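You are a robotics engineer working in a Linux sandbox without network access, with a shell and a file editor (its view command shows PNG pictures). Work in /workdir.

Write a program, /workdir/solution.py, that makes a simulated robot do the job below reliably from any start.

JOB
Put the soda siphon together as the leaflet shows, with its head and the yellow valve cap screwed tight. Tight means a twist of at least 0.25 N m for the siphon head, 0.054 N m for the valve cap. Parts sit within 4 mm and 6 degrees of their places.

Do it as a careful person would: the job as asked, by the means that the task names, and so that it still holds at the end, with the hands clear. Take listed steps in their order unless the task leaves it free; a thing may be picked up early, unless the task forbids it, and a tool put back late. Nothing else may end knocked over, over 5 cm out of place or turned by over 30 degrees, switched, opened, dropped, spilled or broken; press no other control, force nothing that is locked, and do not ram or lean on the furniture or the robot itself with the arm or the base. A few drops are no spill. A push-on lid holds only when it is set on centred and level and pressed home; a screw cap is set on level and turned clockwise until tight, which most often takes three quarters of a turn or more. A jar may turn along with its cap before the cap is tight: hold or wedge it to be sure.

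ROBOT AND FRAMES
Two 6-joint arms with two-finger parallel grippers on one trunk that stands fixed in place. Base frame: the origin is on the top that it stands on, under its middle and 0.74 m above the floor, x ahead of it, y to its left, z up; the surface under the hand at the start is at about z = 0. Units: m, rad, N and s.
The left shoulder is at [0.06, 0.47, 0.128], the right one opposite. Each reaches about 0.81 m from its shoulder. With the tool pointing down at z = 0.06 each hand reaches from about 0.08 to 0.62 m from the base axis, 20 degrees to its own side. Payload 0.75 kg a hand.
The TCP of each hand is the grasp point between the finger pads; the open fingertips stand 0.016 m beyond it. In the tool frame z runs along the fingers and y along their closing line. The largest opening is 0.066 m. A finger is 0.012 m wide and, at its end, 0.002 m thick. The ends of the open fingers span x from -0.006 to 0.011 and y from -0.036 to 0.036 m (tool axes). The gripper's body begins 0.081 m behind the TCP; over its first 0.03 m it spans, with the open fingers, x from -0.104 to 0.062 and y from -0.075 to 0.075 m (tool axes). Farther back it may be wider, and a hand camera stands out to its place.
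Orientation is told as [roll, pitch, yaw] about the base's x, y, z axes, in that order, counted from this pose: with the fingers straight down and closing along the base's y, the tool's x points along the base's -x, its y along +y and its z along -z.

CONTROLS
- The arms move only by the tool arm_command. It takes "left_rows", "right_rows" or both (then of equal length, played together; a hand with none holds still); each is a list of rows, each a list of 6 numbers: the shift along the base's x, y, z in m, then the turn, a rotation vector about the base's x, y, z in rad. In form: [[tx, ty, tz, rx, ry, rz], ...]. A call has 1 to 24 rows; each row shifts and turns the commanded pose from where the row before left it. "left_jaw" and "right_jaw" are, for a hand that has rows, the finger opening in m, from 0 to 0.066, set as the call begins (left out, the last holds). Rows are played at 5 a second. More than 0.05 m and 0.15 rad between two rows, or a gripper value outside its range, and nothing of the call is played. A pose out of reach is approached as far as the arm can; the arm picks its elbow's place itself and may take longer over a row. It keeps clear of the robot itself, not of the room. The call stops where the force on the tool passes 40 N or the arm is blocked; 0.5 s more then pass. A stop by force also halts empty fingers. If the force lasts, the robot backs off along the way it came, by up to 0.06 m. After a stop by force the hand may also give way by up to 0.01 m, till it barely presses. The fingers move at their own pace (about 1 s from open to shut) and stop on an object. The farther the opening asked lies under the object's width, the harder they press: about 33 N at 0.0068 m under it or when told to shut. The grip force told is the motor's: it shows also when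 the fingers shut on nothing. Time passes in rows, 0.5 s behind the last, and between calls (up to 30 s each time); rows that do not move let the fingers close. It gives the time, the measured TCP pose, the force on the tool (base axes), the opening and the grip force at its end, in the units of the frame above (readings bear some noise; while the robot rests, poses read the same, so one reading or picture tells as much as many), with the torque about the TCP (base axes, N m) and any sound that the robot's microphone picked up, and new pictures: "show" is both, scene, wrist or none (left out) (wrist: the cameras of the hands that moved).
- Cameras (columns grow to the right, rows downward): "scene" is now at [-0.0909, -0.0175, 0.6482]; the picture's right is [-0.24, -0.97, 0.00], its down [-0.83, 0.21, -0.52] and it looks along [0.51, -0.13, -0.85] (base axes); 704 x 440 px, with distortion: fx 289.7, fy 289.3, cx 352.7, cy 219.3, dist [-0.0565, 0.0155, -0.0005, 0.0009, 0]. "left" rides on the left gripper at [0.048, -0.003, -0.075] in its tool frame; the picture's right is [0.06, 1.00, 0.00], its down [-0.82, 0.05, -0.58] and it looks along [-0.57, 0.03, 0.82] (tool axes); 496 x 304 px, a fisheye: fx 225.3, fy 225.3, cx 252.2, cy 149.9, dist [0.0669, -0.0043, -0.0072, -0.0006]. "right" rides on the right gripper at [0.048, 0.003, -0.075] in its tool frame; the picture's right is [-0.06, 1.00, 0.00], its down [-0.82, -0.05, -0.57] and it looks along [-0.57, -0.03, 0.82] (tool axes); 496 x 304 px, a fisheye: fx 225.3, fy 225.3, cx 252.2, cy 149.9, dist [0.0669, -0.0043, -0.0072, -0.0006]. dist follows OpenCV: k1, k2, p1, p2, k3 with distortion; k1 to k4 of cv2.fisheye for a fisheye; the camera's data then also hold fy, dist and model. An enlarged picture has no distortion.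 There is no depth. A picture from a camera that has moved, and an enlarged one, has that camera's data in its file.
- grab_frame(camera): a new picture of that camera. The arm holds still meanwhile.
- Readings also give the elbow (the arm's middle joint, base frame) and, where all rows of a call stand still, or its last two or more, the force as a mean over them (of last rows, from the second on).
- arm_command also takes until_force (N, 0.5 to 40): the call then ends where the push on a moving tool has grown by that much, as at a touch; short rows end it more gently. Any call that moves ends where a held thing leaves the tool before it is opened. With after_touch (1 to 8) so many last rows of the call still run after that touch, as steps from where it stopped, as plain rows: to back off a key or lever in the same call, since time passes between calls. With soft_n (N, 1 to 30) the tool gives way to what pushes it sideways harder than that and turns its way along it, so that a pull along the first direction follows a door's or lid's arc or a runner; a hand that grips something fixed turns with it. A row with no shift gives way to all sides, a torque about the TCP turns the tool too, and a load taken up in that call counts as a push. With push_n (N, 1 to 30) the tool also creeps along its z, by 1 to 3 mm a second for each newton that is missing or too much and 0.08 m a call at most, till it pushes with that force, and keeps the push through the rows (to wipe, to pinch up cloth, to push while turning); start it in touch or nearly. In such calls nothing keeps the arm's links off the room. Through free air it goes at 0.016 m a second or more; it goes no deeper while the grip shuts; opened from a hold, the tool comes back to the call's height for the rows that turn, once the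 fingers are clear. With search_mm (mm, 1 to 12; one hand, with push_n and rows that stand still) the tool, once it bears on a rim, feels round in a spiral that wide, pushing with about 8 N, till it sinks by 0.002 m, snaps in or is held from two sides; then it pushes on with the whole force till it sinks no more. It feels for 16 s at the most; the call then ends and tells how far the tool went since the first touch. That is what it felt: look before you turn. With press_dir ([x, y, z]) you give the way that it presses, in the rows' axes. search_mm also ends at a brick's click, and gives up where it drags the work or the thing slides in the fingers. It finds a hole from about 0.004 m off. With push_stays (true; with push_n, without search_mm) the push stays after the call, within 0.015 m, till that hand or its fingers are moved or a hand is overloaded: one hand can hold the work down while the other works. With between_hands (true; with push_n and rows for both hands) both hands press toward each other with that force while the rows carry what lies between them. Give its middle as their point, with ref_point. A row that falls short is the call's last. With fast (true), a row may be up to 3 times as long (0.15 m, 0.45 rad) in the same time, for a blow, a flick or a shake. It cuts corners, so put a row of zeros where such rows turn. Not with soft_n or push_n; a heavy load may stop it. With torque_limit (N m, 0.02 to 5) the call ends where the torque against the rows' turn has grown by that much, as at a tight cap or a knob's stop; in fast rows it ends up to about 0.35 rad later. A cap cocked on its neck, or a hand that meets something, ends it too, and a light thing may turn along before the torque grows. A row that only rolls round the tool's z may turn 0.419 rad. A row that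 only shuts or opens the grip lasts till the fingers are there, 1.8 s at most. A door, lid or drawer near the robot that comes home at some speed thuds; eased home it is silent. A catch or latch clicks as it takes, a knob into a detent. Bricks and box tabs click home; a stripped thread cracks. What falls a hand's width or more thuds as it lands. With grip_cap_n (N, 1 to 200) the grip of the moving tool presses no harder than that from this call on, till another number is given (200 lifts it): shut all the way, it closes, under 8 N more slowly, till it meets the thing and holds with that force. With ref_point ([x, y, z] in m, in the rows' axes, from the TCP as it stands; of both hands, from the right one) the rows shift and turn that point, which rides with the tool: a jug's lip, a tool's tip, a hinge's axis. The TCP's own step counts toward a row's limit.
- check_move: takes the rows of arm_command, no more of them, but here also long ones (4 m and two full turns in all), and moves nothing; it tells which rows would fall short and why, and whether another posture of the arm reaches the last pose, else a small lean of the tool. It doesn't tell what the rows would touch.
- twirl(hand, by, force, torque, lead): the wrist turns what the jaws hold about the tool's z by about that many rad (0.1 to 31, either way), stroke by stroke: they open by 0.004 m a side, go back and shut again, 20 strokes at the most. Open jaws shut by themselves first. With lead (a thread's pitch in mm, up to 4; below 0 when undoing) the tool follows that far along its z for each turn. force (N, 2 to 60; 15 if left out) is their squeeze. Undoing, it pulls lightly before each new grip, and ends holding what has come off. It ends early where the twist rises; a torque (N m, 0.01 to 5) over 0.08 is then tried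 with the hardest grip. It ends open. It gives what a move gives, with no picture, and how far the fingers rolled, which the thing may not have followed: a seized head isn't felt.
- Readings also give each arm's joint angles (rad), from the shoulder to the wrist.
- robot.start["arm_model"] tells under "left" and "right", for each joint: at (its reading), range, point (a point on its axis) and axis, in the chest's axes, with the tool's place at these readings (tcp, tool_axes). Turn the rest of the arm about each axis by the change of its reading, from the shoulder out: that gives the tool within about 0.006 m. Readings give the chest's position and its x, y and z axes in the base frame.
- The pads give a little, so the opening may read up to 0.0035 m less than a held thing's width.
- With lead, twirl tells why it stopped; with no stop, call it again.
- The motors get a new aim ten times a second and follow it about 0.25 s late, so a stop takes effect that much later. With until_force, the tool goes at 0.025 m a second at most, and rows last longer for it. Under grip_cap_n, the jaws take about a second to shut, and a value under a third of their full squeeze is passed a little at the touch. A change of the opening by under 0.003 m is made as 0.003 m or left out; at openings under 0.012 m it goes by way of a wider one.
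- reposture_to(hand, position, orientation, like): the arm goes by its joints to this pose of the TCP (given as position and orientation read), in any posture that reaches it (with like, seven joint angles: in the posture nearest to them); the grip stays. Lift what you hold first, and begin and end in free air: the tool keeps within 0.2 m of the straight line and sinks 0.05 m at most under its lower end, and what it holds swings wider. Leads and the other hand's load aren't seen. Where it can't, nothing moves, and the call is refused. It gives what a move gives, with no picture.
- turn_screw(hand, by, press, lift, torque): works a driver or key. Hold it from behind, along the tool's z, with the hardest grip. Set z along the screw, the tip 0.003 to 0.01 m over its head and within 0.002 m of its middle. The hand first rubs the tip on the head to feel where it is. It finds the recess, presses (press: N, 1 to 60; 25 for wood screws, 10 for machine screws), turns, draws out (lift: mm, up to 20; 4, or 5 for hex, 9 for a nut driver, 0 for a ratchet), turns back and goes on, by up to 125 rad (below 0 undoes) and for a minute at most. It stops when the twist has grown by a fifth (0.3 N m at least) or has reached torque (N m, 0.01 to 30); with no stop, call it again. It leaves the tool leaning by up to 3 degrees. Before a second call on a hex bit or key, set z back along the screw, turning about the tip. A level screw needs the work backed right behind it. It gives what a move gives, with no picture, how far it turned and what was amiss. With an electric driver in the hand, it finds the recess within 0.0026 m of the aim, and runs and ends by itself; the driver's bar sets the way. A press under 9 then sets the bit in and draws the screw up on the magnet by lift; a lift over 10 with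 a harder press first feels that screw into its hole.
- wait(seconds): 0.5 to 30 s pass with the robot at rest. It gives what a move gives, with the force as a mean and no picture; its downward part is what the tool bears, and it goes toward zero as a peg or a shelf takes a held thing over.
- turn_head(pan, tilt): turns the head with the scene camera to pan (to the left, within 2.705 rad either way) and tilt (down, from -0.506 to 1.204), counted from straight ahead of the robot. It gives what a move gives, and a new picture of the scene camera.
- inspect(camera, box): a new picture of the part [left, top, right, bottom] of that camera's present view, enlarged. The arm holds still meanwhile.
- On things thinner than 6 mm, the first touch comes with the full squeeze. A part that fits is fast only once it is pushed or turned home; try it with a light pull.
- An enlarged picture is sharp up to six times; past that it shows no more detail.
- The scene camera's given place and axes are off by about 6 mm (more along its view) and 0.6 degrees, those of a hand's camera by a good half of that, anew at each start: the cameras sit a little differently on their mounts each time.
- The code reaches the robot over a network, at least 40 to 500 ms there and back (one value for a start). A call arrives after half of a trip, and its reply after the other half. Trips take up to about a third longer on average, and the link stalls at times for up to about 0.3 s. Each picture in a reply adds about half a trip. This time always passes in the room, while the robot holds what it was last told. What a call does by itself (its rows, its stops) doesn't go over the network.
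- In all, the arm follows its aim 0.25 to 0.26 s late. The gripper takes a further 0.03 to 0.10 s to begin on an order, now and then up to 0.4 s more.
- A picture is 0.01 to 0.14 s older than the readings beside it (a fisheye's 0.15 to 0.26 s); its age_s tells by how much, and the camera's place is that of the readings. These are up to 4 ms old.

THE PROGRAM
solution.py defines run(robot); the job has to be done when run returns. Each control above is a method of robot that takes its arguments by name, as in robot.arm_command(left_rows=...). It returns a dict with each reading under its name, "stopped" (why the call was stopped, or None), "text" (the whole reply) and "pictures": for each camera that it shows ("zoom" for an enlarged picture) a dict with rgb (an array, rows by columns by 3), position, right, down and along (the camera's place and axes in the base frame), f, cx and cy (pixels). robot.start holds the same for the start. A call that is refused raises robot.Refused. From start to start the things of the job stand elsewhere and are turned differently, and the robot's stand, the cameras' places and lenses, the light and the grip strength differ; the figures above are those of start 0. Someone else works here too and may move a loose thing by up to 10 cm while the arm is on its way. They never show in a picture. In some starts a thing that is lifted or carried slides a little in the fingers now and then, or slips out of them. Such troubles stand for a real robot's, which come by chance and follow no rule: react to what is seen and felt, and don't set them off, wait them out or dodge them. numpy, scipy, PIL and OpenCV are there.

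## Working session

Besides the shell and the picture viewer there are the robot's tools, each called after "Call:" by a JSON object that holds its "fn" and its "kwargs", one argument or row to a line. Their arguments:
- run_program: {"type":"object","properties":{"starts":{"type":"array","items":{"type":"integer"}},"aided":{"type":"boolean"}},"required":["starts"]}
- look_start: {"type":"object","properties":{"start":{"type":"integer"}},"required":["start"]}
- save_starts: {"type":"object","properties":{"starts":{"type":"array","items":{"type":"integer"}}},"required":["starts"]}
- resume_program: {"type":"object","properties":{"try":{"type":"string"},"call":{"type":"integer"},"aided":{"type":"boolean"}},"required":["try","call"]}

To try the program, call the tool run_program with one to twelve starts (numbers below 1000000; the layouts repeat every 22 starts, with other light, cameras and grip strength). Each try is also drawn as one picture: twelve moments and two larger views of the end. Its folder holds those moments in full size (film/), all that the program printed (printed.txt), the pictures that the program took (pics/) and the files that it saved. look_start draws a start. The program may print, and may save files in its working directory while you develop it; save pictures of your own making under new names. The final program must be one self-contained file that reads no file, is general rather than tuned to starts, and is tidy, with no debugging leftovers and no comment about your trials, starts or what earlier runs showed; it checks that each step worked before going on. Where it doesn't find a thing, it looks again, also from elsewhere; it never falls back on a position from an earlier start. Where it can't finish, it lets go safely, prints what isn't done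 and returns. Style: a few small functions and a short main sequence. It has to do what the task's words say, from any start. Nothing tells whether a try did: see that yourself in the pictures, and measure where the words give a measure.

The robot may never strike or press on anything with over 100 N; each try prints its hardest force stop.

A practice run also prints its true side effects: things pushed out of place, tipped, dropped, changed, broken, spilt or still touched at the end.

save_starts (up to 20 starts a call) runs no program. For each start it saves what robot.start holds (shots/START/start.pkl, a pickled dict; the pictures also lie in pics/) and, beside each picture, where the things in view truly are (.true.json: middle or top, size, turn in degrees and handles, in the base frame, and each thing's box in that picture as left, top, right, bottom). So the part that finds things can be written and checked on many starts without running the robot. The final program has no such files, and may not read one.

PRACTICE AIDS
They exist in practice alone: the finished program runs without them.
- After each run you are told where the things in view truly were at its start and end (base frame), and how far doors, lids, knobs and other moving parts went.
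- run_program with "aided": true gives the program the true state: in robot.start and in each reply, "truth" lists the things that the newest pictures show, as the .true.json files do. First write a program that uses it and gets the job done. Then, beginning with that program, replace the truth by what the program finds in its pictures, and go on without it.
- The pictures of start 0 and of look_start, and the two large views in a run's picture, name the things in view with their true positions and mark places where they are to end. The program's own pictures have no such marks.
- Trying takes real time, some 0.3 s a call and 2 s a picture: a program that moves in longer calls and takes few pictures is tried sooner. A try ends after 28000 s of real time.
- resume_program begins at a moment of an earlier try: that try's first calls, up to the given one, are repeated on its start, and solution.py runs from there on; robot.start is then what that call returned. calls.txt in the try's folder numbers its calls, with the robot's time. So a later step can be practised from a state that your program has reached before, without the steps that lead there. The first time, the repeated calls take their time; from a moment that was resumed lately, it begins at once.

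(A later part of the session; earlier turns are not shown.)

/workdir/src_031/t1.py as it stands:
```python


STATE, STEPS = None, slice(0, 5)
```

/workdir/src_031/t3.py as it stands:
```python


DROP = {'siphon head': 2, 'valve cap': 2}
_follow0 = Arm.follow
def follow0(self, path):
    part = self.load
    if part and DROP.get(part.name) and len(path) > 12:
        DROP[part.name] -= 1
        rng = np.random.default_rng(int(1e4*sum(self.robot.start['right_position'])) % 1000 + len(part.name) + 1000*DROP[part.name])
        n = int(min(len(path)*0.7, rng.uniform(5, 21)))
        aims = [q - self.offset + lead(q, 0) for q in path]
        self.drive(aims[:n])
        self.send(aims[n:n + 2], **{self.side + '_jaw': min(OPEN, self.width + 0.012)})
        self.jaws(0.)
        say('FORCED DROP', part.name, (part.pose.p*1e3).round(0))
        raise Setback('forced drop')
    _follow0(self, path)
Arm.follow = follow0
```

```bash
cd /workdir && cat src/a_geom.py src/b_vision.py
```

```text
"""Puts a soda siphon together: neck sleeve, sealing ring, riser tube, siphon head, valve cap.

The left hand stacks the three loose parts into the bottle and then holds its neck, while the right hand screws on
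the head and the cap. Every pose comes from fitting the outline of a part to the edges in enlarged pictures.
"""
from collections import namedtuple
from copy import copy
from itertools import product

import cv2
import numpy as np
from scipy.linalg import block_diag
from scipy.spatial import ConvexHull
from scipy.spatial.distance import cdist
from scipy.spatial.transform import Rotation

X, Y, Z = np.eye(3)
DOWN = np.diag([-1., 1., -1.])
MM = 1e-3
RAY = np.r_[0.6:12:0.7, 12:60:1.5, 60:250:3]*MM


class Setback(Exception):
    """A step did not work out."""


# ---------------------------------------------------------------- geometry

def norm(v):
    return np.linalg.norm(v, axis=-1)


def unit(v):
    return v/np.maximum(norm(v), 1e-12)[..., None]


def rotation(vector):
    return cv2.Rodrigues(np.array(vector, float))[0]


def arc(a, b):
    """The shortest turn, as a rotation vector, from direction a to direction b."""
    return unit(np.cross(a, b))*np.arctan2(norm(np.cross(a, b)), a @ b)


def spread(shift, turn):
    return np.diag(np.r_[np.ones(3)*shift, np.ones(3)*turn]**2)


class Pose:
    """A rigid placement: rotation matrix R and position p."""

    def __init__(self, R=np.eye(3), p=np.zeros(3)):
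        self.R, self.p, self.z = np.array(R, float), np.array(p, float), np.array(R, float)[:, 2]

    def __call__(self, points):
        return np.asarray(points) @ self.R.T + self.p

    def __matmul__(self, other):
        return Pose(self.R @ other.R, self(other.p))

    def __sub__(self, other):
        return np.r_[self.p - other.p, Rotation.from_matrix(self.R @ other.R.T).as_rotvec()]

    def inv(self):
        return Pose(self.R.T, -self.p @ self.R)

    def moved(self, shift=0., turn=(0, 0, 0)):
        return Pose(rotation(turn) @ self.R, self.p + shift)


def tool_axes(azimuth, tilt):
    """The tool pointing down, raised by tilt toward that azimuth."""
    return rotation(azimuth*Z) @ rotation(-tilt*Y) @ DOWN


class Shape:
    """A turned outline of (radius, height, marks), in mm, and the bars that stand out from it. A bar is the solid
    around some rods (start, end, radius); a rod without a radius is a mere edge.

    Mark c: a circle shows at that corner. Mark o: it shows only where the surface turns away from the eye.
    Mark s: the stretch that follows shows in silhouette."""

    def __init__(self, outline=(), bars=()):
        self.rods = [(np.multiply(start, MM), np.multiply(end, MM), radius*MM) for bar in bars for start, end, radius in bar]
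        self.solids = [Hull([end + (radius - 0.15)*rotation(turn*unit(np.subtract(*ends))) @ Y for *ends, radius in bar
                             for end in ends for turn in np.arange(8)*np.pi/4]) for bar in bars if bar[0][2]]
        self.corners = np.array([corner[:2] for corner in outline]).reshape(-1, 2)*MM
        self.marks = [corner[2:] and corner[2] for corner in outline]
        self.radius, self.height = self.corners.max(0, initial=0)
        self.round, self.section = not bars, np.zeros((2500, 250), np.uint8)
        if outline:
            cv2.fillPoly(self.section, [np.int32((self.corners + [0, 0.25])*5e3*16)], 1, shift=4)
            self.section = cv2.erode(self.section, np.ones((3, 3)))

    def hides(self, points, eye):
        """Which of the points lie behind the shape, seen from eye."""
        ways, far = unit(eye - points), norm(eye - points)
        hidden = np.any([far < 0, *(solid.hides(points, eye) for solid in self.solids)], axis=0)
        nearest = -(points*ways)[:, :2].sum(1)/np.maximum(norm(ways[:, :2])**2, 1e-9)
        near = np.flatnonzero(norm((points + ways*np.clip(nearest, 0, far)[:, None])[:, :2]) < self.radius)
        x, y, z = (points[near, None] + ways[near, None]*np.minimum(RAY, far[near, None])[..., None]).T
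        cells = np.int32(np.clip([(z + 0.25)*5e3 + .5, np.hypot(x, y)*5e3 + .5], 0, [[[2499]], [[249]]]))
        hidden[near] |= self.section[cells[0], cells[1]].any(0)
        return hidden

    def contour(self, eye, gap):
        """Points, about gap apart, and tangents of the edges that show from eye."""
        bearing, far = np.arctan2(eye[1], eye[0]), np.hypot(eye[0], eye[1])
        points, tangents = [], []
        lines = [[start, end] + side*unit(np.cross(end - start, eye - start)) for start, end, radius in self.rods
                 for side in {radius, -radius}]
        for (r0, z0), (r, z), (r2, z2), marks in zip(self.corners, self.corners[1:], self.corners[2:], self.marks[1:]):
            if 'c' in marks or 'o' in marks:
                a = np.linspace(0, 2*np.pi, int(np.clip(2*np.pi*r/gap, 12, 200)), endpoint=False) + bearing
                out, up = far*np.cos(a - bearing) - r, eye[2] - z
                a = a[((z - z0)*out - (r - r0)*up > 0) != ((z2 - z)*out - (r2 - r)*up > 0)] if 'o' in marks else a
                points.append(np.c_[r*np.cos(a), r*np.sin(a), z + 0*a])
                tangents.append(np.c_[-np.sin(a), np.cos(a), 0*a])
            if 's' in marks and abs(cosine := (r - (r2 - r)*(z - eye[2])/(z2 - z))/far) < 0.98:
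                for a in bearing + np.arccos(cosine)*np.array([-1, 1]):
                    lines.append(np.array([[r*np.cos(a), r*np.sin(a), z], [r2*np.cos(a), r2*np.sin(a), z2]]))
        for start, end in lines:
            n = int(np.clip(norm(np.cross(unit(eye - start), end - start))/gap, 1, 120))
            points.append(start + np.outer((np.arange(n) + .5)/n, end - start))
            tangents.append(np.tile(unit(end - start), (n, 1)))
        return np.vstack(points), np.vstack(tangents)


class Hull:
    """The convex solid around points given in mm; it only hides things."""

    def __init__(self, points):
        self.faces = ConvexHull(np.array(points)*MM).equations

    def hides(self, points, eye):
        start, end = (np.atleast_2d(p) @ self.faces[:, :3].T + self.faces[:, 3] for p in (points, eye))
        crossing = start/(start - end + 1e-15)
        enters, leaves = np.where(start > end, crossing, 0).max(1), np.where(start > end, 1, crossing).min(1)
        return np.maximum(enters, 0) < np.minimum(leaves, 1)


class Body:
    """A shape at a pose. What lies under the height `sunk` of its frame is out of sight; `squash` deforms it."""

    sunk, squash, bystanders, mates, whole = -1., np.eye(3), (), (), False

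    def __init__(self, shape, pose):
        self.shape, self.pose = shape, pose

    def at(self, pose):
        twin = copy(self)
        twin.pose = pose
        return twin

    def amid(self, bystanders, mates):
        """A twin that these bodies may hide; the mates go along wherever it is tried."""
        twin = copy(self)
        twin.bystanders, twin.mates = bystanders, [mate.at(self.pose.inv() @ mate.pose) for mate in mates]
        return twin

    def is_built_in(self):
        return False

    def contour(self, eye, gap):
        """Its contour; as a whole, along with those of the mates that it is built together with."""
        bodies = self.at(Pose()), *(mate for mate in self.mates if self.whole and mate.is_built_in())
        contours = [(body.pose, *body.shape.contour(body.pose.inv()(eye), gap)) for body in bodies]
        return np.hstack([(pose(points), tangents @ pose.R.T) for pose, points, tangents in contours])

    def blockers(self):
        return [self, *self.bystanders, *(mate.at(self.pose @ mate.pose) for mate in self.mates)]

    def play(self, shift, lean, spin):
        """The covariance of its pose. A round body's spin does not show, so that is held fast."""
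        covariance, axis = spread(shift, lean), np.r_[0, 0, 0, self.pose.z]
        return covariance + ((1e-3 if self.shape.round else spin)**2 - lean**2)*np.outer(axis, axis)


# ---------------------------------------------------------------- fitting outlines to pictures

Match = namedtuple('Match', 'view body points pixels normals weights score', defaults=[0.])
NO_MATCH = Match(None, None, (), (), (), ())
SURE, LIKELY = 0.5, 0.4  # the least scores for a thing that is searched for, and for one that is expected
TABLE = np.arange(-0.08, 0.6, 0.003), np.arange(-0.55, 0.55, 0.003)


class View:
    """An enlarged picture, taken by the camera `eye`."""

    def __init__(self, picture, eye):
        self.eye, self.rgb, self.f = eye, picture['rgb'], picture['f']
        self.middle = np.array([picture['cx'], picture['cy']])
        smooth = cv2.GaussianBlur(np.float32(self.rgb), (0, 0), 1.0)
        self.slopes = cv2.Sobel(smooth, -1, 1, 0)/8, cv2.Sobel(smooth, -1, 0, 1)/8
        self.noise = max(0.12, 0.8*np.median(norm(self.slopes[0])))
        self.maps = {shrink: [self.edge_map(angle, shrink) for angle in np.arange(12)*np.pi/12] for shrink in (2, 4)}

    def distinct(self, gx, gy, nx, ny):
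        """The slope across a line with the normal (nx, ny), and how clearly (0 to 1) it makes an edge."""
        across = norm(gx*nx + gy*ny)
        excess = np.maximum(across - 2*norm(gy*nx - gx*ny) - self.noise, 0)
        return across, excess/(excess + 3*self.noise)

    def edge_map(self, angle, shrink):
        """How much each pixel of the shrunk picture stands out as an edge with its normal at that angle."""
        half = [cv2.resize(slope, None, fx=.5, fy=.5, interpolation=cv2.INTER_AREA) for slope in self.slopes]
        clear = self.distinct(*half, np.float32(np.cos(angle)), np.float32(np.sin(angle)))[1]
        clear = cv2.resize(clear, None, fx=2/shrink, fy=2/shrink, interpolation=cv2.INTER_AREA)
        clear = cv2.GaussianBlur(cv2.dilate(clear, np.ones((3, 3)))/2 + clear/2, (0, 0), 0.8)
        return clear - 0.6*cv2.blur(clear, (13, 13))

    def project(self, points):
        local = self.eye.pose.inv()(points)
        return local[..., :2]/np.maximum(local[..., 2:], MM)*self.f + self.middle

    def scale(self, body):
        """The size of a pixel where the body's axis passes the middle of the picture."""
        ray = self.eye.pose.R @ unit(np.r_[np.array(self.rgb.shape[1::-1])/2 - self.middle, self.f])
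        axis = body.pose(np.outer(np.linspace(0, body.shape.height, 9), Z)) - self.eye.pose.p
        return max(axis[np.argmax(unit(axis) @ ray)] @ self.eye.pose.z, 0.03)/self.f

    def outline(self, body, margin=4, gap=5):
        """The visible contour points of a body: in its own frame, in pixels, and their normals in the picture."""
        eye = self.eye.pose.p
        points, tangents = body.contour(body.pose.inv()(eye), 0.7*gap*self.scale(body))
        pixels = self.project(body.pose(points @ body.squash))
        normals = unit(self.project(body.pose((points + 1e-5*tangents) @ body.squash)) - pixels)[:, ::-1]*[1, -1]
        inside = np.all((pixels > margin) & (pixels < np.array(self.rgb.shape[1::-1]) - 1 - margin), axis=1)
        shown = np.flatnonzero(inside & (points[:, 2] >= body.sunk))
        for blocker in body.blockers():
            shown = shown[~blocker.shape.hides((blocker.pose.inv() @ body.pose)(points[shown]), blocker.pose.inv()(eye))]
        shown = shown[np.unique(pixels[shown]//gap @ [1, 1000], return_index=True)[1]]
        return points[shown] @ body.squash, pixels[shown], normals[shown]

    def rates(self, points, normals, pivot):
        """How fast the pixels of points move along their normals as the points shift, and turn about the pivot."""
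        local = self.eye.pose.inv()(points)
        rate = np.c_[normals, -(normals*local[:, :2]).sum(1)/local[:, 2]]*self.f/local[:, 2:] @ self.eye.pose.R.T
        return np.c_[rate, np.cross(points - pivot, rate)]

    def match(self, body, reach):
        """Pairs each visible contour point with the likeliest edge within reach (pixels) along its normal."""
        points, pixels, normals = self.outline(body)
        if not len(points):
            return NO_MATCH
        offsets, rows = np.arange(-reach - .5, reach + .6, .5), np.arange(len(points))
        sideways = np.arange(-3, 3.1, 1.5)[:, None]*(normals[:, ::-1]*[-1, 1])[:, None, None]
        at = np.float32(pixels[:, None, None] + offsets[:, None, None]*normals[:, None, None] + sideways)
        slopes = [cv2.remap(slope, at.reshape(len(at), -1, 2), None, cv2.INTER_LINEAR).reshape(len(at), -1, 5, 3).mean(2)
                  for slope in self.slopes]
        across, clear = self.distinct(*slopes, normals[:, :1, None], normals[:, 1:, None])
        a, b, c = across[:, :-2], across[:, 1:-1], across[:, 2:]
        clear = clear[:, 1:-1]*((b >= a) & (b > c))
        best = np.argmax(clear*np.exp(-(offsets[1:-1]/reach)**2), axis=1)
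        fine = np.clip((a - c)[rows, best]/np.minimum(2*(a - 2*b + c)[rows, best], -1e-6), -1, 1)
        found = pixels + (offsets[1:-1][best] + fine/2)[:, None]*normals
        return Match(self, body, points, found, normals, clear[rows, best])


def misfit(match):
    return ((match.pixels - match.view.project(match.body.pose(match.points)))*match.normals).sum(1)


def adjust(matches, mover, expected, covariance, slack=np.inf):
    """Moves the body or the camera of some matches from around its expected pose till they agree."""
    for _ in range(2):
        normal = np.linalg.inv(covariance)
        pull = normal @ (expected - mover.pose)
        for match in matches:
            error = misfit(match)
            rates = match.view.rates(match.body.pose(match.points), match.normals, mover.pose.p)*(1 if mover is match.body else -1)
            weighted = rates.T*match.weights/(1 + (error/slack)**2)**2/6
            normal, pull = normal + weighted @ rates, pull + weighted @ error
        mover.pose = mover.pose.moved(*np.split(np.linalg.solve(normal, pull), 2))


def fit(view, body, expected, doubt, lean):
    """Draws the body onto the nearest edges and scores that match.

    The score is the share of the contour that lies on an edge, averaged with the share for the way it is least held.
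    Marks are lost for a short contour, the more so in a wide search, and for lying far from the expected pose."""
    grain = max(1, 0.22*MM/view.scale(body))
    for reach in np.round(grain*np.array([6, 4, 3, 2, 2])):
        if (match := view.match(body, reach)) is NO_MATCH:
            return match
        adjust([match], body, expected, body.play(doubt, lean, 2*lean), 0.35*reach)
    hits = (np.abs(misfit(match)) < 1.2*grain) & (match.weights > 0.2)
    rates = view.rates(body.pose(match.points), match.normals, body.pose.p)
    floor = np.linalg.inv(spread(MM, 0.02))*20
    least = np.linalg.eigvals(np.linalg.solve(rates.T @ rates + floor, rates.T*hits @ rates + floor)).real.min()
    away = norm((body.pose(match.points) - expected(match.points)).mean(0))/doubt
    score = (least + hits.mean())/2*min(hits.sum()/(30 + 1500*doubt), 1) - 0.08*away**2
    return match._replace(weights=match.weights*hits, score=score)


def slide(view, pixels, normals, reach, shrink):
    """The shift, of up to reach pixels, at which contour points meet the most edges, and a score for it."""
    k = int(min(reach, 400)/shrink) + 1
    score = np.zeros((2*k + 1, 2*k + 1), np.float32)
    directions = np.int32(np.round(np.arctan2(normals[:, 1], normals[:, 0])*12/np.pi)) % 12
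    for (u, v), direction in zip((np.int32((pixels + 0.5)//shrink) - k).tolist(), directions):
        patch = view.maps[shrink][direction][max(v, 0):max(v + 2*k + 1, 0), max(u, 0):max(u + 2*k + 1, 0)]
        score[max(-v, 0):, max(-u, 0):][:patch.shape[0], :patch.shape[1]] += patch
    v, u = np.unravel_index(score.argmax(), score.shape)
    return np.array([u - k, v - k])*shrink, score.max()/max(len(pixels), 20)


def scatter(view, body, doubt, lean, count, shrink):
    """Tries that many depths and leans of a body, each slid across the view; gives scores and poses, best first."""
    reach = doubt/view.scale(body)
    points, _, normals = view.outline(body, margin=-reach/3, gap=12)
    if len(points) < 8:
        return []
    middle, trials = body.pose(points.mean(0)), []
    for sample in (0.5 + np.outer(np.arange(count), [0.8567, 0.7339, 0.6287, 0.5386])) % 1*2 - 1:
        place = middle + doubt*sample[0]*unit(middle - view.eye.pose.p)
        pose = Pose(rotation(body.pose.R @ (sample[1:]*[1, 1, 0 if body.shape.round else 2])*lean), place) @ body.pose.moved(-middle)
        shift, score = slide(view, view.project(pose(points)), normals, reach, shrink)
        start, end = (unit(np.r_[view.project(place) + s - view.middle, view.f]) @ view.eye.pose.R.T for s in (0, shift))
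        trials.append((score, pose.moved((end - start)*norm(place - view.eye.pose.p))))
    return sorted(trials, key=lambda trial: -trial[0])


def better(*matches):
    return max(matches, key=lambda match: match.score)


def richer(*matches):
    """Of matches for a thing in quite different poses, the one that best accounts for the picture's edges."""
    return max(matches, key=lambda match: match.score*np.count_nonzero(match.weights)**0.5)


def marked(match, height, radius):
    """The match, with no higher a score than its contour earns around the mark at that height."""
    weights = [weight for point, weight in zip(match.points, match.weights) if norm(point - height*Z) < 2*radius]
    return match._replace(score=min(match.score, np.count_nonzero(weights)/max(len(weights), 20)))


def polish(view, body, pose, doubt, lean):
    """Fits the body from the best of some poses close around that one, and again for as long as that gains."""
    best, gain = NO_MATCH, 1.
    while gain > 0.03 and best.score < 0.8 and (near := scatter(view, body.at(pose), doubt/5 + MM, lean/2.5, 40, 2)):
        match = fit(view, body.at(near[0][1]), body.pose, doubt, lean)
        best, gain, pose = better(best, match), match.score - best.score, match.body and match.body.pose
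    return best


def search(view, body, doubt, lean):
    """The best match for the body up to doubt (m) and lean (rad) from where it is expected."""
    best, tried, apart, guide = NO_MATCH, [], np.repeat([0.3*doubt, 0.6*lean], 3), copy(body)
    guide.whole = body.is_built_in()
    trials = [pose for _, pose in scatter(view, guide, doubt, lean, int(8000*doubt) + 10, 4 if doubt > 6*MM else 2)]
    for pose in [*trials[:1], body.pose, *trials[1:30]]:
        if len(tried) < 7 and best.score < 0.75 and all(norm((pose - other)/apart) > 1 for other in tried):
            tried.append(pose)
            best = better(best, polish(view, body, pose, doubt, lean))
    return best


class Camera:
    """One of the robot's cameras, at its best known pose; its parent is the arm that it rides on."""

    def __init__(self, robot, name, picture, parent=None):
        self.robot, self.name, self.lens, self.parent = robot, name, picture, parent
        axes = np.transpose([picture['right'], picture['down'], picture['along']])
        self.pose = Pose(Rotation.from_matrix(axes).as_matrix(), picture['position'])

    def pixels(self, points):
        local, lens = self.pose.inv()(points), self.lens
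        angle = np.arctan2(norm(local[:, :2]), local[:, 2])
        radius = angle if lens['model'] == 'fisheye' else np.tan(np.minimum(angle, 1.2))
        radius = radius*(1 + lens['dist'][0]*radius**2 + lens['dist'][1]*radius**4)
        return unit(local[:, :2])*radius[:, None]*lens['f'] + [lens['cx'], lens['cy']]

    def zoom(self, points, radius):
        """An enlarged view of the balls of that radius around those of the points that are in sight, or None."""
        size, pixels = np.array(self.lens['rgb'].shape[1::-1]), self.pixels(points)
        reach = radius*self.lens['f']/norm(points - self.pose.p)[:, None]
        shown = np.all((pixels > -reach/3) & (pixels < size + reach/3), axis=1)
        if not shown.any():
            return None
        box = np.clip([(pixels - reach)[shown].min(0), (pixels + reach)[shown].max(0)], 0, size)
        return View(self.robot.inspect(camera=self.name, box=np.int32(box).ravel().tolist())['pictures']['zoom'], self)

    def screened(self, point, screens):
        """Whether the line of sight to a point passes through one of the screens (balls)."""
        ray, ways = point - self.pose.p, screens[:, :3] - self.pose.p
        return np.any(norm(ways - np.outer(np.clip(ways @ ray/(ray @ ray), 0, 1), ray)) < screens[:, 3])

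    def patches(self, tint, height, radius):
        """Places at that height where a patch of that size has most of the tint, best first.

        The tint weighs the logarithms of red, green and blue."""
        rgb = self.robot.grab_frame(camera=self.name)['pictures'][self.name]['rgb']
        places, cells = np.stack(np.meshgrid(*TABLE, [height]), axis=-1)[:, :, 0], radius/0.003
        pixels = np.float32(self.pixels(places.reshape(-1, 3))).reshape(len(places), -1, 2)
        plan = cv2.remap(np.log(rgb + 12.) @ tint, pixels, None, cv2.INTER_LINEAR, None, cv2.BORDER_REPLICATE)
        plan = cv2.morphologyEx(plan, cv2.MORPH_TOPHAT, np.ones((int(2.6*cells),)*2))
        rise = cv2.GaussianBlur(plan, (0, 0), 0.7*cells) - cv2.GaussianBlur(plan, (0, 0), 2*cells)
        rise *= np.where((places[..., 0] > 0.25 - height/2) & (places[..., 1] < -0.04), 0.5, 1)  # the leaflet's pictures
        peaks = (rise == cv2.dilate(rise, np.ones((11, 11)))) & (rise > 0.005)
        return places[peaks][np.argsort(-rise[peaks])]
```

```bash
cd /workdir && cat src/debug.py; cat src/t1.py src/t3.py; cat dev/ed.py dev/lg.sh dev/sum.sh; cat build.sh
```

```text
# ================================================================ DEBUG
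import pickle, time, os, traceback
np.set_printoptions(precision=2, suppress=True, linewidth=200)
CASES = []
LOG, DBG = [], dict(n=0, truth={}, t=0, f=open('log.txt', 'w', buffering=1))
NAMES = {'bottle': 'siphon bottle'}
T0 = time.time()
def say(*a): print(f"[{DBG['n']:3d} {DBG['t']:4.0f}s {time.time()-T0:4.0f}w {time.process_time():3.0f}c]", *a, file=DBG['f'])
class Rec:
    def __init__(s, robot):
        s.robot, s.start, s.Refused = robot, robot.start, robot.Refused; s.note(robot.start)
    def note(s, r):
        for t in r.get('truth') or []: DBG['truth'][t['name']] = dict(t, n=DBG['n'])
        DBG['t'] = r.get('time', DBG['t'])
    def __getattr__(s, name):
        if name.startswith('__'): raise AttributeError(name)
        def f(**k):
            DBG['n'] += 1
            r = getattr(s.robot, name)(**k); s.note(r)
            LOG.append((name, k, {a: b for a, b in r.items() if a != 'pictures'}))
            extra = [l[:230] for l in r['text'].split('\n') if l and not l.startswith(('left_', 'right_', 'chest', 'head pan', 'time', 'truth')) and 'joints allow' not in l and 'stops so far' not in l]
            if name not in ('inspect', 'turn_head', 'grab_frame') and (extra or r['stopped']): say('   !!', name, r['stopped'], extra)
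            return r
        return f
    def __reduce__(s): return (str, ('robot',))
def tru(thing):
    t = DBG['truth'].get(NAMES.get(thing.name, thing.name))
    return t and f"true {np.array(t['centre'])*1e3} z{t['foot_top_z']} tilt {t['tilt']} yaw {t['yaw']} @{t['n']}"
def est(thing):
    z = thing.shape.corners[:, 1]
    return f"{thing.name} est {np.round(thing.pose([0, 0, (z.min()+z.max())/2])*1e3, 1)} tilt {np.degrees(arc(Z, thing.pose.z))[:2]}"
def draw(view, body, name, text):
    im = (255*(view.rgb/255.)**0.7).astype(np.uint8)[..., ::-1].copy()
    m = view.match(body, 2)
    for p, e, c in zip(view.project(body.pose(m.points)), misfit(m), m.weights) if m.body else ():
        cv2.circle(im, tuple(int(v) for v in np.round(p*16)), 16, (0, 255, 0) if abs(e) < 1.2 and c > .2 else (255, 0, 255), -1, cv2.LINE_AA, 4)
    cv2.putText(im, text, (3, 16), 0, 0.55, (0, 255, 255), 2)
    cv2.imwrite(name, im, [cv2.IMWRITE_JPEG_QUALITY, 85])
_search = search
def search(view, body, doubt, lean):
    DBG['deep'] = DBG.get('deep', 0) + 1
    try: M = _search(view, body, doubt, lean)
    finally: DBG['deep'] -= 1
    hits, m = M.score, M if M.body else None
    name = getattr(body, 'name', 'fingers').split()[-1]
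    d = norm(m.body.pose(m.points.mean(0)) - body.pose(m.points.mean(0)))*1e3 if m and len(m.points) else -1
    if m: DBG.setdefault('seen', []).append(f"{view.eye.name[0]}.{name[:3]} {hits*100:.0f}/{m and len(m.points) or 0} d{d:.1f}/{doubt*1e3:.0f}")
    if m: draw(view, m.body, f"o{DBG['n']:03d}_{view.eye.name}_{name}.jpg", f"{DBG['n']} {view.eye.name} {name} {hits:.2f}")
    return M
_absorb = Tracker.absorb
def absorb(self, match):
    r = _absorb(self, match)
    if not r: DBG.setdefault('seen', []).append(f'ODDS {match.view.eye.name[0]}.{match.body.name.split()[-1][:3]}')
    return r
Tracker.absorb = absorb
def mid(thing):
    if thing.name == 'bottle': return thing.pose([0, 0, .111])*1e3
    z = thing.shape.corners[:, 1]; return thing.pose([0, 0, (z.min()+z.max())/2])*1e3
_observe = Cell.observe
def observe(self, cameras, things, *a, **k):
    DBG['seen'] = ['AFRESH']*(a[2:] == (True,)); r = _observe(self, cameras, things, *a, **k); s = ''
    for t in [t for t in self.things if t.parent is self.bottle and things == [self.bottle]][-1:] or things[-1:]:
        T = DBG['truth'].get(NAMES.get(t.name, t.name)); B = DBG['truth'].get('siphon bottle')
        if t is self.bottle and len(things) > 1: continue
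        s += f" | {np.round(mid(t) - (self.bottle.pose.p*1e3 if self.bottle.pose else 0), 1)} tilt {np.degrees(arc(Z, t.pose.z))[:2].round(1)}"
        if T and B: s += f" true {np.array(T['centre'])*1e3 - np.array(B['centre'])*[1e3, 1e3, 0]} {T['tilt']} y{T['yaw']}"
    say('  see', ', '.join(DBG['seen']), s, *[f'off{np.degrees(a.offset).round(1)}' for a in self.arms if a.camera is cameras[0]])
    return r
Cell.observe = observe
_locate = Cell.locate
def locate(self, camera, thing):
    DBG['seen'] = []; r = _locate(self, camera, thing); T = DBG['truth'].get(NAMES.get(thing.name, thing.name))
    say('  locate', ', '.join(DBG['seen']), r and (mid(thing).round(0), round(np.degrees(np.arctan2(thing.pose.R[1, 0], thing.pose.R[0, 0])) - 90)), T and (np.array(T['centre'])*1e3, T['yaw']))
    return r
Cell.locate = locate
_follow, _glide = Arm.follow, Arm.glide
def follow(self, path):
    start = self.pose
    try: _follow(self, path)
    finally:
        goal = self.frames(path[-1])[-1]; e = self.pose - goal
        say(f"{self.side} move by {((goal.p-start.p)*1e3).round(0)} to {(goal.p*1e3).round(0)} err {(e[:3]*1e3).round(1)} {np.degrees(e[3:]).round(1)} q {self.q} w {self.width}")
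_drive = Arm.drive
def drive(self, aims):
    _drive(self, aims); DBG.setdefault('trace', []).append((self.pose, 0))
Arm.drive = drive
def glide(self, goal, point=np.zeros(3), *a, **k):
    DBG['trace'] = []; start = self.pose(point); ok = _glide(self, goal, point, *a, **k)
    e = np.array([p(point) - goal(point) for p, _ in DBG['trace']]).reshape(-1, 3)*1e3; al = unit(goal(point) - start)
    side = norm(e - np.outer(e @ al, al))
    say(f"{self.side} glide by {((goal(point)-start)*1e3).round(1)} err {((self.pose(point)-goal(point))*1e3).round(1)} {np.degrees((self.pose-goal)[3:]).round(1)} left {' '.join(f'{v:.0f}' for v in -e @ al)} side {' '.join(f'{v:.1f}' for v in side)} F {self.reply[self.side+'_force']} w {self.width}")
    return ok
Arm.follow, Arm.glide = follow, glide
_jaws = Arm.jaws
def jaws(self, opening, **k):
    _jaws(self, opening, **k); say(self.side, 'jaws', opening, k, '->', self.width, self.reply[self.side + '_gripper_force'])
Arm.jaws = jaws
def checkpoint(cell, name):
    say('==== checkpoint', name, 'call', DBG['n'])
    P = lambda p: p and (p.R.tolist(), p.p.tolist()); N = lambda o: o and getattr(o, 'name', None) or o and o.side
    S = dict(n=DBG['n'], scene=P(cell.scene.pose), arms=[dict(offset=a.offset.tolist(), aim=a.aim.tolist(), mount=P(a.mount), load=N(a.load)) for a in cell.arms],
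             things=[dict(pose=P(t.pose), local=P(t.local), parent=N(t.parent), sunk=t.sunk, squash=t.squash.tolist(), level=t.level, fitted=t.fitted, up=t.up.tolist(), handled=t.handled) for t in cell.things], block=P(cell.block), cov=cell.tracker.covariance.tolist())
    open(f'cp_{DBG["n"]}_{name.split()[-1]}.txt', 'w').write(repr(S))
def restore(robot, S):
    robot.start = dict(robot.wait(seconds=.5), pictures={c: robot.grab_frame(camera=c)['pictures'][c] for c in ('left', 'right')})
    cell = _Cell(robot); P = lambda p: p and Pose(*p); cell.scene.pose = P(S['scene'])
    N = {None: None, 'left': cell.left, 'right': cell.right, **{t.name: t for t in cell.things}}
    for t, s in zip(cell.things, S['things']): t.pose, t.local, t.parent, t.sunk, t.squash = P(s['pose']), P(s['local']), N[s['parent']], s['sunk'], np.array(s['squash']); t.level, t.fitted, t.up, t.handled = s['level'], s['fitted'], np.array(s.get('up', Z)), s.get('handled', s['fitted']); t.held = t.hold
    cell.block = P(S.get('block')) or cell.block
    if 'cov' in S: cell.tracker.covariance = np.array(S['cov'])
    for a, s in zip(cell.arms, S['arms']):
        a.offset, a.aim, a.mount, a.load = np.array(s['offset']), np.array(s['aim']), P(s['mount']), N[s['load']]; a.read(robot.start)
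    DBG['n'] += S['n']
    return cell
def gripword(g): return f"{g.arm.side[0]}{g.cost:.0f}" + (f"@{np.arccos(-0.999*g.pose.z[2])*np.sign(-g.pose.R[2, 0]):.1f}" if g.proper else f"M{g.hold*1e3:.0f}")
_choose = choose_grip
def choose_grip(cell, arms, part, below=None):
    g = _choose(cell, arms, part, below); say('grip', part.name, gripword(g), 'up', part.up); return g
_seated = is_seated
def is_seated(cell, part):
    e = part.pose - part.upright(seat_of(part, cell.bottle)); say('seated', e[:3]*1e3, e[3:]); return _seated(cell, part)
_roll = Arm.roll
def roll(self, angle, pace, *a, **k):
    r = _roll(self, angle, pace, *a, **k); say(f'roll {angle:.2f} q6 {self.q[5]:.3f} lag {self.aim[5]-self.q[5]:.3f} T {twist(self)}', r); return r
Arm.roll = roll
_pull = pull_tight
def pull_tight(arm, part):
    n = len(LOG); r = _pull(arm, part); say(f'pull q6 {arm.q[5]:.3f}', [l[2]['right_wrist_torque'][2] for l in LOG[n:]], r); return r
_wind = wind_back
def tell(part):
    R = DBG['cell'].right; T = DBG['truth'].get(part.name); b = DBG['truth'].get('siphon bottle')
    say(f"q6 {R.q[5]:.3f} T {R.reply['right_wrist_torque'][2]} LT {R.reply['left_wrist_torque'][2]} Fz {R.reply['right_force'][2]} z {part.pose.p[2]*1e3:.1f} w {R.width}", T and (T['foot_top_z'], T['yaw'], T['tilt']) or '', b and b['yaw'])
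def wind_back(arm, part): tell(part); _wind(arm, part)
_tighten = tighten
def tighten(cell, arm, part, below): checkpoint(cell, 'held'); _tighten(cell, arm, part, below); tell(part)
_attempt = attempt
def attempt(action, *arguments):
    def loud(*a):
        try: action(*a)
        except Setback as s: say('SETBACK', s); raise
    return _attempt(loud, *arguments)
_fit = fit_part
def fit_part(cell, part, below, afresh):
    if part.name in list(KINDS)[1:][STEPS]:
        if not afresh: checkpoint(cell, part.name)
        _fit(cell, part, below, afresh)
_ready, _Cell = get_ready, Cell
def get_ready(cell): STATE or _ready(cell)
def Cell(robot):
    DBG['cell'] = restore(robot, STATE) if STATE else _Cell(robot); return DBG['cell']
_run = run
def run(robot):
    pickle.dump(dict(robot.start), open('start.pkl', 'wb'))
    try: _run(Rec(robot))
    except Exception: say(traceback.format_exc()); print(traceback.format_exc()[-600:])
    finally:
        pickle.dump(LOG, open('log.pkl', 'wb'))


STATE, STEPS = None, slice(0, 3)


DROP = {'neck sleeve': 1, 'sealing ring': 1, 'riser tube': 1}
_follow0 = Arm.follow
def follow0(self, path):
    part = self.load
    if part and DROP.get(part.name) and len(path) > 12:
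        DROP[part.name] -= 1
        rng = np.random.default_rng(int(1e4*sum(self.robot.start['right_position'])) % 1000 + len(part.name) + 1000*DROP[part.name])
        n = int(min(len(path)*0.7, rng.uniform(2, 30)))
        aims = [q - self.offset + lead(q, 0) for q in path]
        self.drive(aims[:n])
        self.send(aims[n:n + 2], **{self.side + '_jaw': min(OPEN, self.width + 0.012)})
        self.jaws(0.)
        say('FORCED DROP', part.name, (part.pose.p*1e3).round(0))
        raise Setback('forced drop')
    _follow0(self, path)
Arm.follow = follow0
def sub(f,a,b,c=1):
    s=open(f).read(); assert a in s,(f,a); open(f,'w').write(s.replace(a,b) if c==0 else s.replace(a,b,c))
def between(f,a,b,new):
    s=open(f).read(); i=s.index(a); j=s.index(b,i) if b else len(s); open(f,'w').write(s[:i]+new+s[j:])
A,B,C,D,J,G='src/a_geom.py','src/b_vision.py','src/c_arm.py','src/d_cell.py','src/e_job.py','src/debug.py'
#!/bin/bash
# lg.sh run from to [width]
awk -v a=$2 -v b=$3 '{n=$0; sub(/^\[ */,"",n); n=n+0; if (n>=a && n<=b) print}' /workdir/runs/$1/log.txt | sed -E 's/^\[ *([0-9]+)[^]]*\]/\1/; s/ left ([-0-9]+ )*side [0-9. ]*/ /; s/ q \[[^]]*\]//; s/  +/ /g' | cut -c1-${4:-300}
#!/bin/bash
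# sum.sh RUNPREFIX : pulls, seated errors, setbacks
for r in /workdir/runs/$1_*; do echo "== $(basename $r) AFRESH $(grep -c AFRESH $r/log.txt) ODDS $(grep -c ODDS $r/log.txt) | $(grep -E '\] seated' $r/log.txt | python3 -c "
import sys,re,numpy as np
for l in sys.stdin:
    v=[float(x) for x in re.findall(r'-?\d+\.?\d*(?:e-?\d+)?',l.split('seated')[1])]
    print('%.1f/%.0f'%(np.linalg.norm(np.multiply(v[:3],[1,1,1.4])),np.degrees(np.linalg.norm(v[3:]))),end=' ')")"
grep -E "pull q6|SETBACK|Traceback|!!" $r/log.txt | grep -v "torque grew" | sed -E 's/^\[ *([0-9]+)[^]]*\]/ \1/; s/0\./\./g; s/,//g; s/pull q6 [-.0-9]+//' | cut -c1-170; done
#!/bin/bash
# build.sh main-part [debug...] -> solution.py
cd /workdir; cat src/a_geom.py src/b_vision.py src/c_arm.py src/d_cell.py "$@" > solution.py; python3 -m py_compile solution.py && wc -l solution.py
```

```bash
cd /workdir && dev/lg.sh 033_start714 415 520 330
```

```text
416 locate s.rin 10/189 d3.6/15, s.rin 7/221 d1.3/15, s.rin 10/196 d5.4/15, s.rin 12/188 d0.8/15, s.rin 10/189 d5.4/15, s.rin 11/185 d3.4/15, s.rin 8/128 d1.6/15, s.rin 8/176 d0.7/15, s.rin 9/186 d0.7/15, s.rin 10/181 d2.8/15, s.rin 75/148 d1.4/15, s.rin 54/150 d1.6/15, s.rin 13/182 d2.1/15, s.rin 7/201 d1.2/15 (array([122., 386
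418 see AFRESH, s.cap 100/86 d1.4/28 | [ 65.8 -273.2 9. ] tilt [ 0. -0.]
418 grip sealing ring l93M3 up [-1. 0. 0.]
419 left jaws 0.065 {} -> 0.0651 0.2
420 left move by [-103. -96. -184.] to [166. 354. 84.] err [-1.6 0.5 3.3] [-0.6 -0.5 0.3] w 0.0651
422 see l.rin 70/133 d0.6/28 | [-13.9 479.8 17.5] tilt [-64.1 -63. ] off[ 0. 0. 0.2 3.3 2.2 -0.5]
430 left glide by [-21. 15.3 -40.7] err [ 0.3 -0.1 0.2] [0.2 0.2 0.2] F [0.8, -0.1, 0.7] w 0.0651
432 see l.rin 71/190 d0.3/7 | [-14. 479.7 17.5] tilt [-64.1 -62.9] off[ 0. 0. 0.2 3.3 2.2 -0.5]
441 left glide by [-14.4 9.4 -23.5] err [-0. 0.2 -0.1] [ 0.1 -0.1 0.2] F [1.8, -1.2, -1.9] w 0.0651
443 see l.rin 72/178 d0.1/6 | [-14. 479.7 17.5] tilt [-64.2 -62.9] off[ 0. -0. 0.2 3.3 2.2 -0.5]
443 left glide by [ 0. -0.2 0. ] err [-0. 0.2 -0. ] [ 0.1 -0.1 0.2] left side F [2.6, -1.3, -2.5] w 0.0651
444 left jaws 0.0 {'grip_cap_n': 8} -> 0.0321 5.4
446 !! arm_command None ["left hand out of reach, approached as far as the arm can: row 1 (row 1: the arm would meet the robot's body; short by 0.004 m and 0.0 rad)"]
447 !! arm_command None ["left hand out of reach, approached as far as the arm can: row 1 (row 1: the arm would meet the robot's body; short by 0.007 m and 0.0 rad)"]
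448 !! arm_command None ["left hand out of reach, approached as far as the arm can: row 1 (row 1: the arm would meet the robot's body; short by 0.006 m and 0.017 rad)"]
449 left glide by [ 0. 0. 15.] err [ -1.4 -4.9 -13.1] [-1.7 -0.8 1.1] F [0.4, -1.5, 8.3] w 0.0311
449 SETBACK the sealing ring does not come up
451 see l.rin 66/128 d0.8/8 | [-15.4 474.3 17.6] tilt [-66.1 -60.4] off[ 0. -0. 0.2 3.3 2.2 -0.5]
454 !! arm_command None ["left hand out of reach, approached as far as the arm can: row 1 (row 1: the arm would meet the robot's body; short by 0.003 m and 0.0 rad)"]
455 !! arm_command None ["left hand out of reach, approached as far as the arm can: row 1 (row 1: the arm would meet the robot's body; short by 0.008 m and 0.0 rad)"]
456 left glide by [ 0. 0. 18.] err [ 0. 0.8 -15.5] [-0.5 -0.7 0.4] F [1.5, -3.7, 12.6] w 0.0308
457 !! arm_command stopped in row 3 (left hand): the force on the tool passed its limit at 51 N (the readings are from after the stop); the commanded pose is now the measured one ['stopped in row 3 (left hand): the force on the tool passed its limit at 51 N (the readings are from after the stop); the commanded pose is now the me
457 left move by [142. 74. 243.] to [270. 450. 270.] err [-141.3 -76.8 -252. ] [ 1.4 35.6 -49.2] w 0.0305
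457 SETBACK the left arm was stopped (stopped in row 3 (left hand): the force on the tool passed its limit at 51 N (the readings are from after the stop); the commanded pose is now the measured one)
459 see l.rin 42/159 d7.3/5, l.rin 42/159 d7.3/5 | [-14.8 472.5 10.9] tilt [-65.9 -62.7] off[ 0. -0. 0.2 3.3 2.2 -0.5]
461 see AFRESH, l.rin 56/119 d7.7/13 | [-13.6 473.4 17.4] tilt [-65.9 -60.1] off[ 0. -0. 0.2 3.3 2.2 -0.5]
466 left glide by [ 0. 0. 18.] err [ 0.2 -0.2 -0.3] [-0.3 -0. -0.1] F [-1.2, -0.9, -1.6] w 0.0308
469 left move by [141. 77. 234.] to [270. 450. 270.] err [-1.2 0.4 -3.6] [-0.3 1.5 -0.2] w 0.0305
471 see AFRESH, s.sle 72/115 d1.8/28, s.bot 81/180 d1.7/8 | [ -0. 0.6 199.5] tilt [0. 0.]
473 see AFRESH, s.tub 82/166 d1.4/28 | [ 23. 132.9 108. ] tilt [ 0. -0.]
475 see AFRESH, s.hea 88/385 d1.3/28 | [-112.8 -142. 35.5] tilt [-0. -0.]
477 see AFRESH, s.cap 100/86 d1.6/28 | [ 65.9 -273.3 9. ] tilt [ 0. -0.]
480 left move by [-133. -543. -11.] to [136. -93. 255.] err [-32.5 10. 55.2] [-6.1 0.6 -5. ] w 0.0305
480 SETBACK the left arm was stopped (it fell short or its load slipped)
481 left glide by [0. 0. 0.] err [0. 0. 0.] [0. 0. 0.] left side F [-15.1, 6.2, 33.4] w 0.0305
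482 left move by [166. 532. -41.] to [270. 450. 270.] err [ 104.1 -405.1 35.3] [ 112.8 -68.2 -113.1] w 0.0308
482 SETBACK the left arm was stopped (it fell short or its load slipped)
483 left glide by [0. 0. 0.] err [0. 0. 0.] [0. 0. 0.] left side F [2.5, -5.3, -2.1] w 0.0308
486 left move by [-105. 404. -35.] to [270. 450. 270.] err [1.6 1.8 3. ] [0. 1.7 0.5] w 0.0305
487 left move by [ -4. -135. -195.] to [267. 317. 78.] err [-0.9 2.2 3.1] [-0.5 -1. -0.2] w 0.0305
503 left glide by [ 0.9 -2.2 -69.1] err [-0.5 -0.2 2.2] [-0.3 0.2 -0.3] F [-3.4, 3.5, 3.6] w 0.0308
504 left jaws 0.0498 {} -> 0.0494 0.0
505 left move by [ 29. -11. 49.] to [297. 309. 64.] err [ 0.6 -1.2 2.5] [-0.1 -0.5 -0.2] w 0.0497
506 left move by [-28. 142. 203.] to [270. 450. 270.] err [ 1. 0.5 -4. ] [-0.1 0.9 0.1] w 0.0497
508 see AFRESH, s.sle 69/120 d6.1/28, s.bot 85/180 d2.2/8 | [ 0.2 0. 199.5] tilt [0. 0.1]
510 see AFRESH, s.tub 82/170 d1.7/28 | [ 21.5 126.7 108. ] tilt [ 0. -0.]
512 see AFRESH, s.hea 88/384 d1.6/28 | [-114.4 -148.2 35.5] tilt [-0. -0.]
```

```bash
cd /workdir && grep -n "SETBACK\|FORCED\|!!\|grip " runs/033_start711/log.txt | cut -c1-220; grep -h "!!" runs/0{27,28,29,31,32,33}_*/log.txt | grep -v "torque grew" | sed -E 's/^\[[^]]*\]//' | cut -c1-200 | sed -E 's/[0-9.]+/N/g' | sort | uniq -c | sort -rn | head -30
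```

```text
20:[ 45   66s  111w  34c] grip neck sleeve l1@0.6 up [0. 0. 1.]
33:[ 92  140s  158w  41c] FORCED DROP neck sleeve [158. 242. 119.]
35:[ 92  140s  158w  41c] SETBACK forced drop
43:[119  180s  224w  60c] grip neck sleeve l4@1.4 up [-1.   0.   0.1]
72:[219  311s  363w  93c] grip sealing ring l4@0.5 up [0. 0. 1.]
86:[267  385s  416w 101c] FORCED DROP sealing ring [219.  72. 138.]
88:[267  385s  416w 101c] SETBACK forced drop
95:[282  411s  448w 112c] grip sealing ring l2@0.5 up [0. 0. 1.]
124:[363  528s  573w 143c] grip riser tube l0@0.9 up [0. 0. 1.]
137:[408  591s  621w 153c]    !! arm_command None ['heard: thud']
139:[409  592s  622w 153c] FORCED DROP riser tube [104. 117. 244.]
141:[409  592s  622w 153c] SETBACK forced drop
147:[440  681s  788w 227c] grip riser tube l33@-1.4 up [-1.   -0.    0.03]
154:[463  722s  813w 232c] SETBACK the hand does not get to the riser tube
160:[476  753s  837w 239c] grip riser tube l37M-120 up [-1.   -0.    0.03]
173:[528  816s  882w 245c] SETBACK the riser tube is not where it was seen
178:[548  851s  909w 248c] SETBACK the riser tube has to be taken anew
184:[573  903s  980w 280c] grip riser tube l0@-1.2 up [-0.98 -0.    0.17]
     18     !! arm_command None ['heard: thud']
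     10     !! arm_command None ["left hand out of reach, approached as far as the arm can: row N (row N: the arm would meet the robot's body; short by N m and N rad)"]
      3     !! arm_command None ["right hand out of reach, approached as far as the arm can: row N (row N: the arm would meet the robot's body; short by N m and N rad)"]
      3     !! arm_command None ["right hand out of reach, approached as far as the arm can: row N (row N: the arm can't take that pose from this posture; short by N m and N rad)"]
      2     !! arm_command stopped in row N (right hand): the held thing left the tool; the commanded pose is now the measured one ['stopped in row N (right hand): the held thing left the tool; the commanded 
      1     !! arm_command stopped in row N (left hand): the held thing left the tool; the commanded pose is now the measured one ['stopped in row N (left hand): the held thing left the tool; the commanded po
      1     !! arm_command stopped in row N (left hand): the held thing left the tool; the commanded pose is now the measured one ['stopped in row N (left hand): the held thing left the tool; the commanded 
      1     !! arm_command stopped in row N (left hand): the force on the tool passed its limit at N N (the readings are from after the stop); the commanded pose is now the measured one ['stopped in row N (l
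      1     !! arm_command None ['heard: thud, thud']
```

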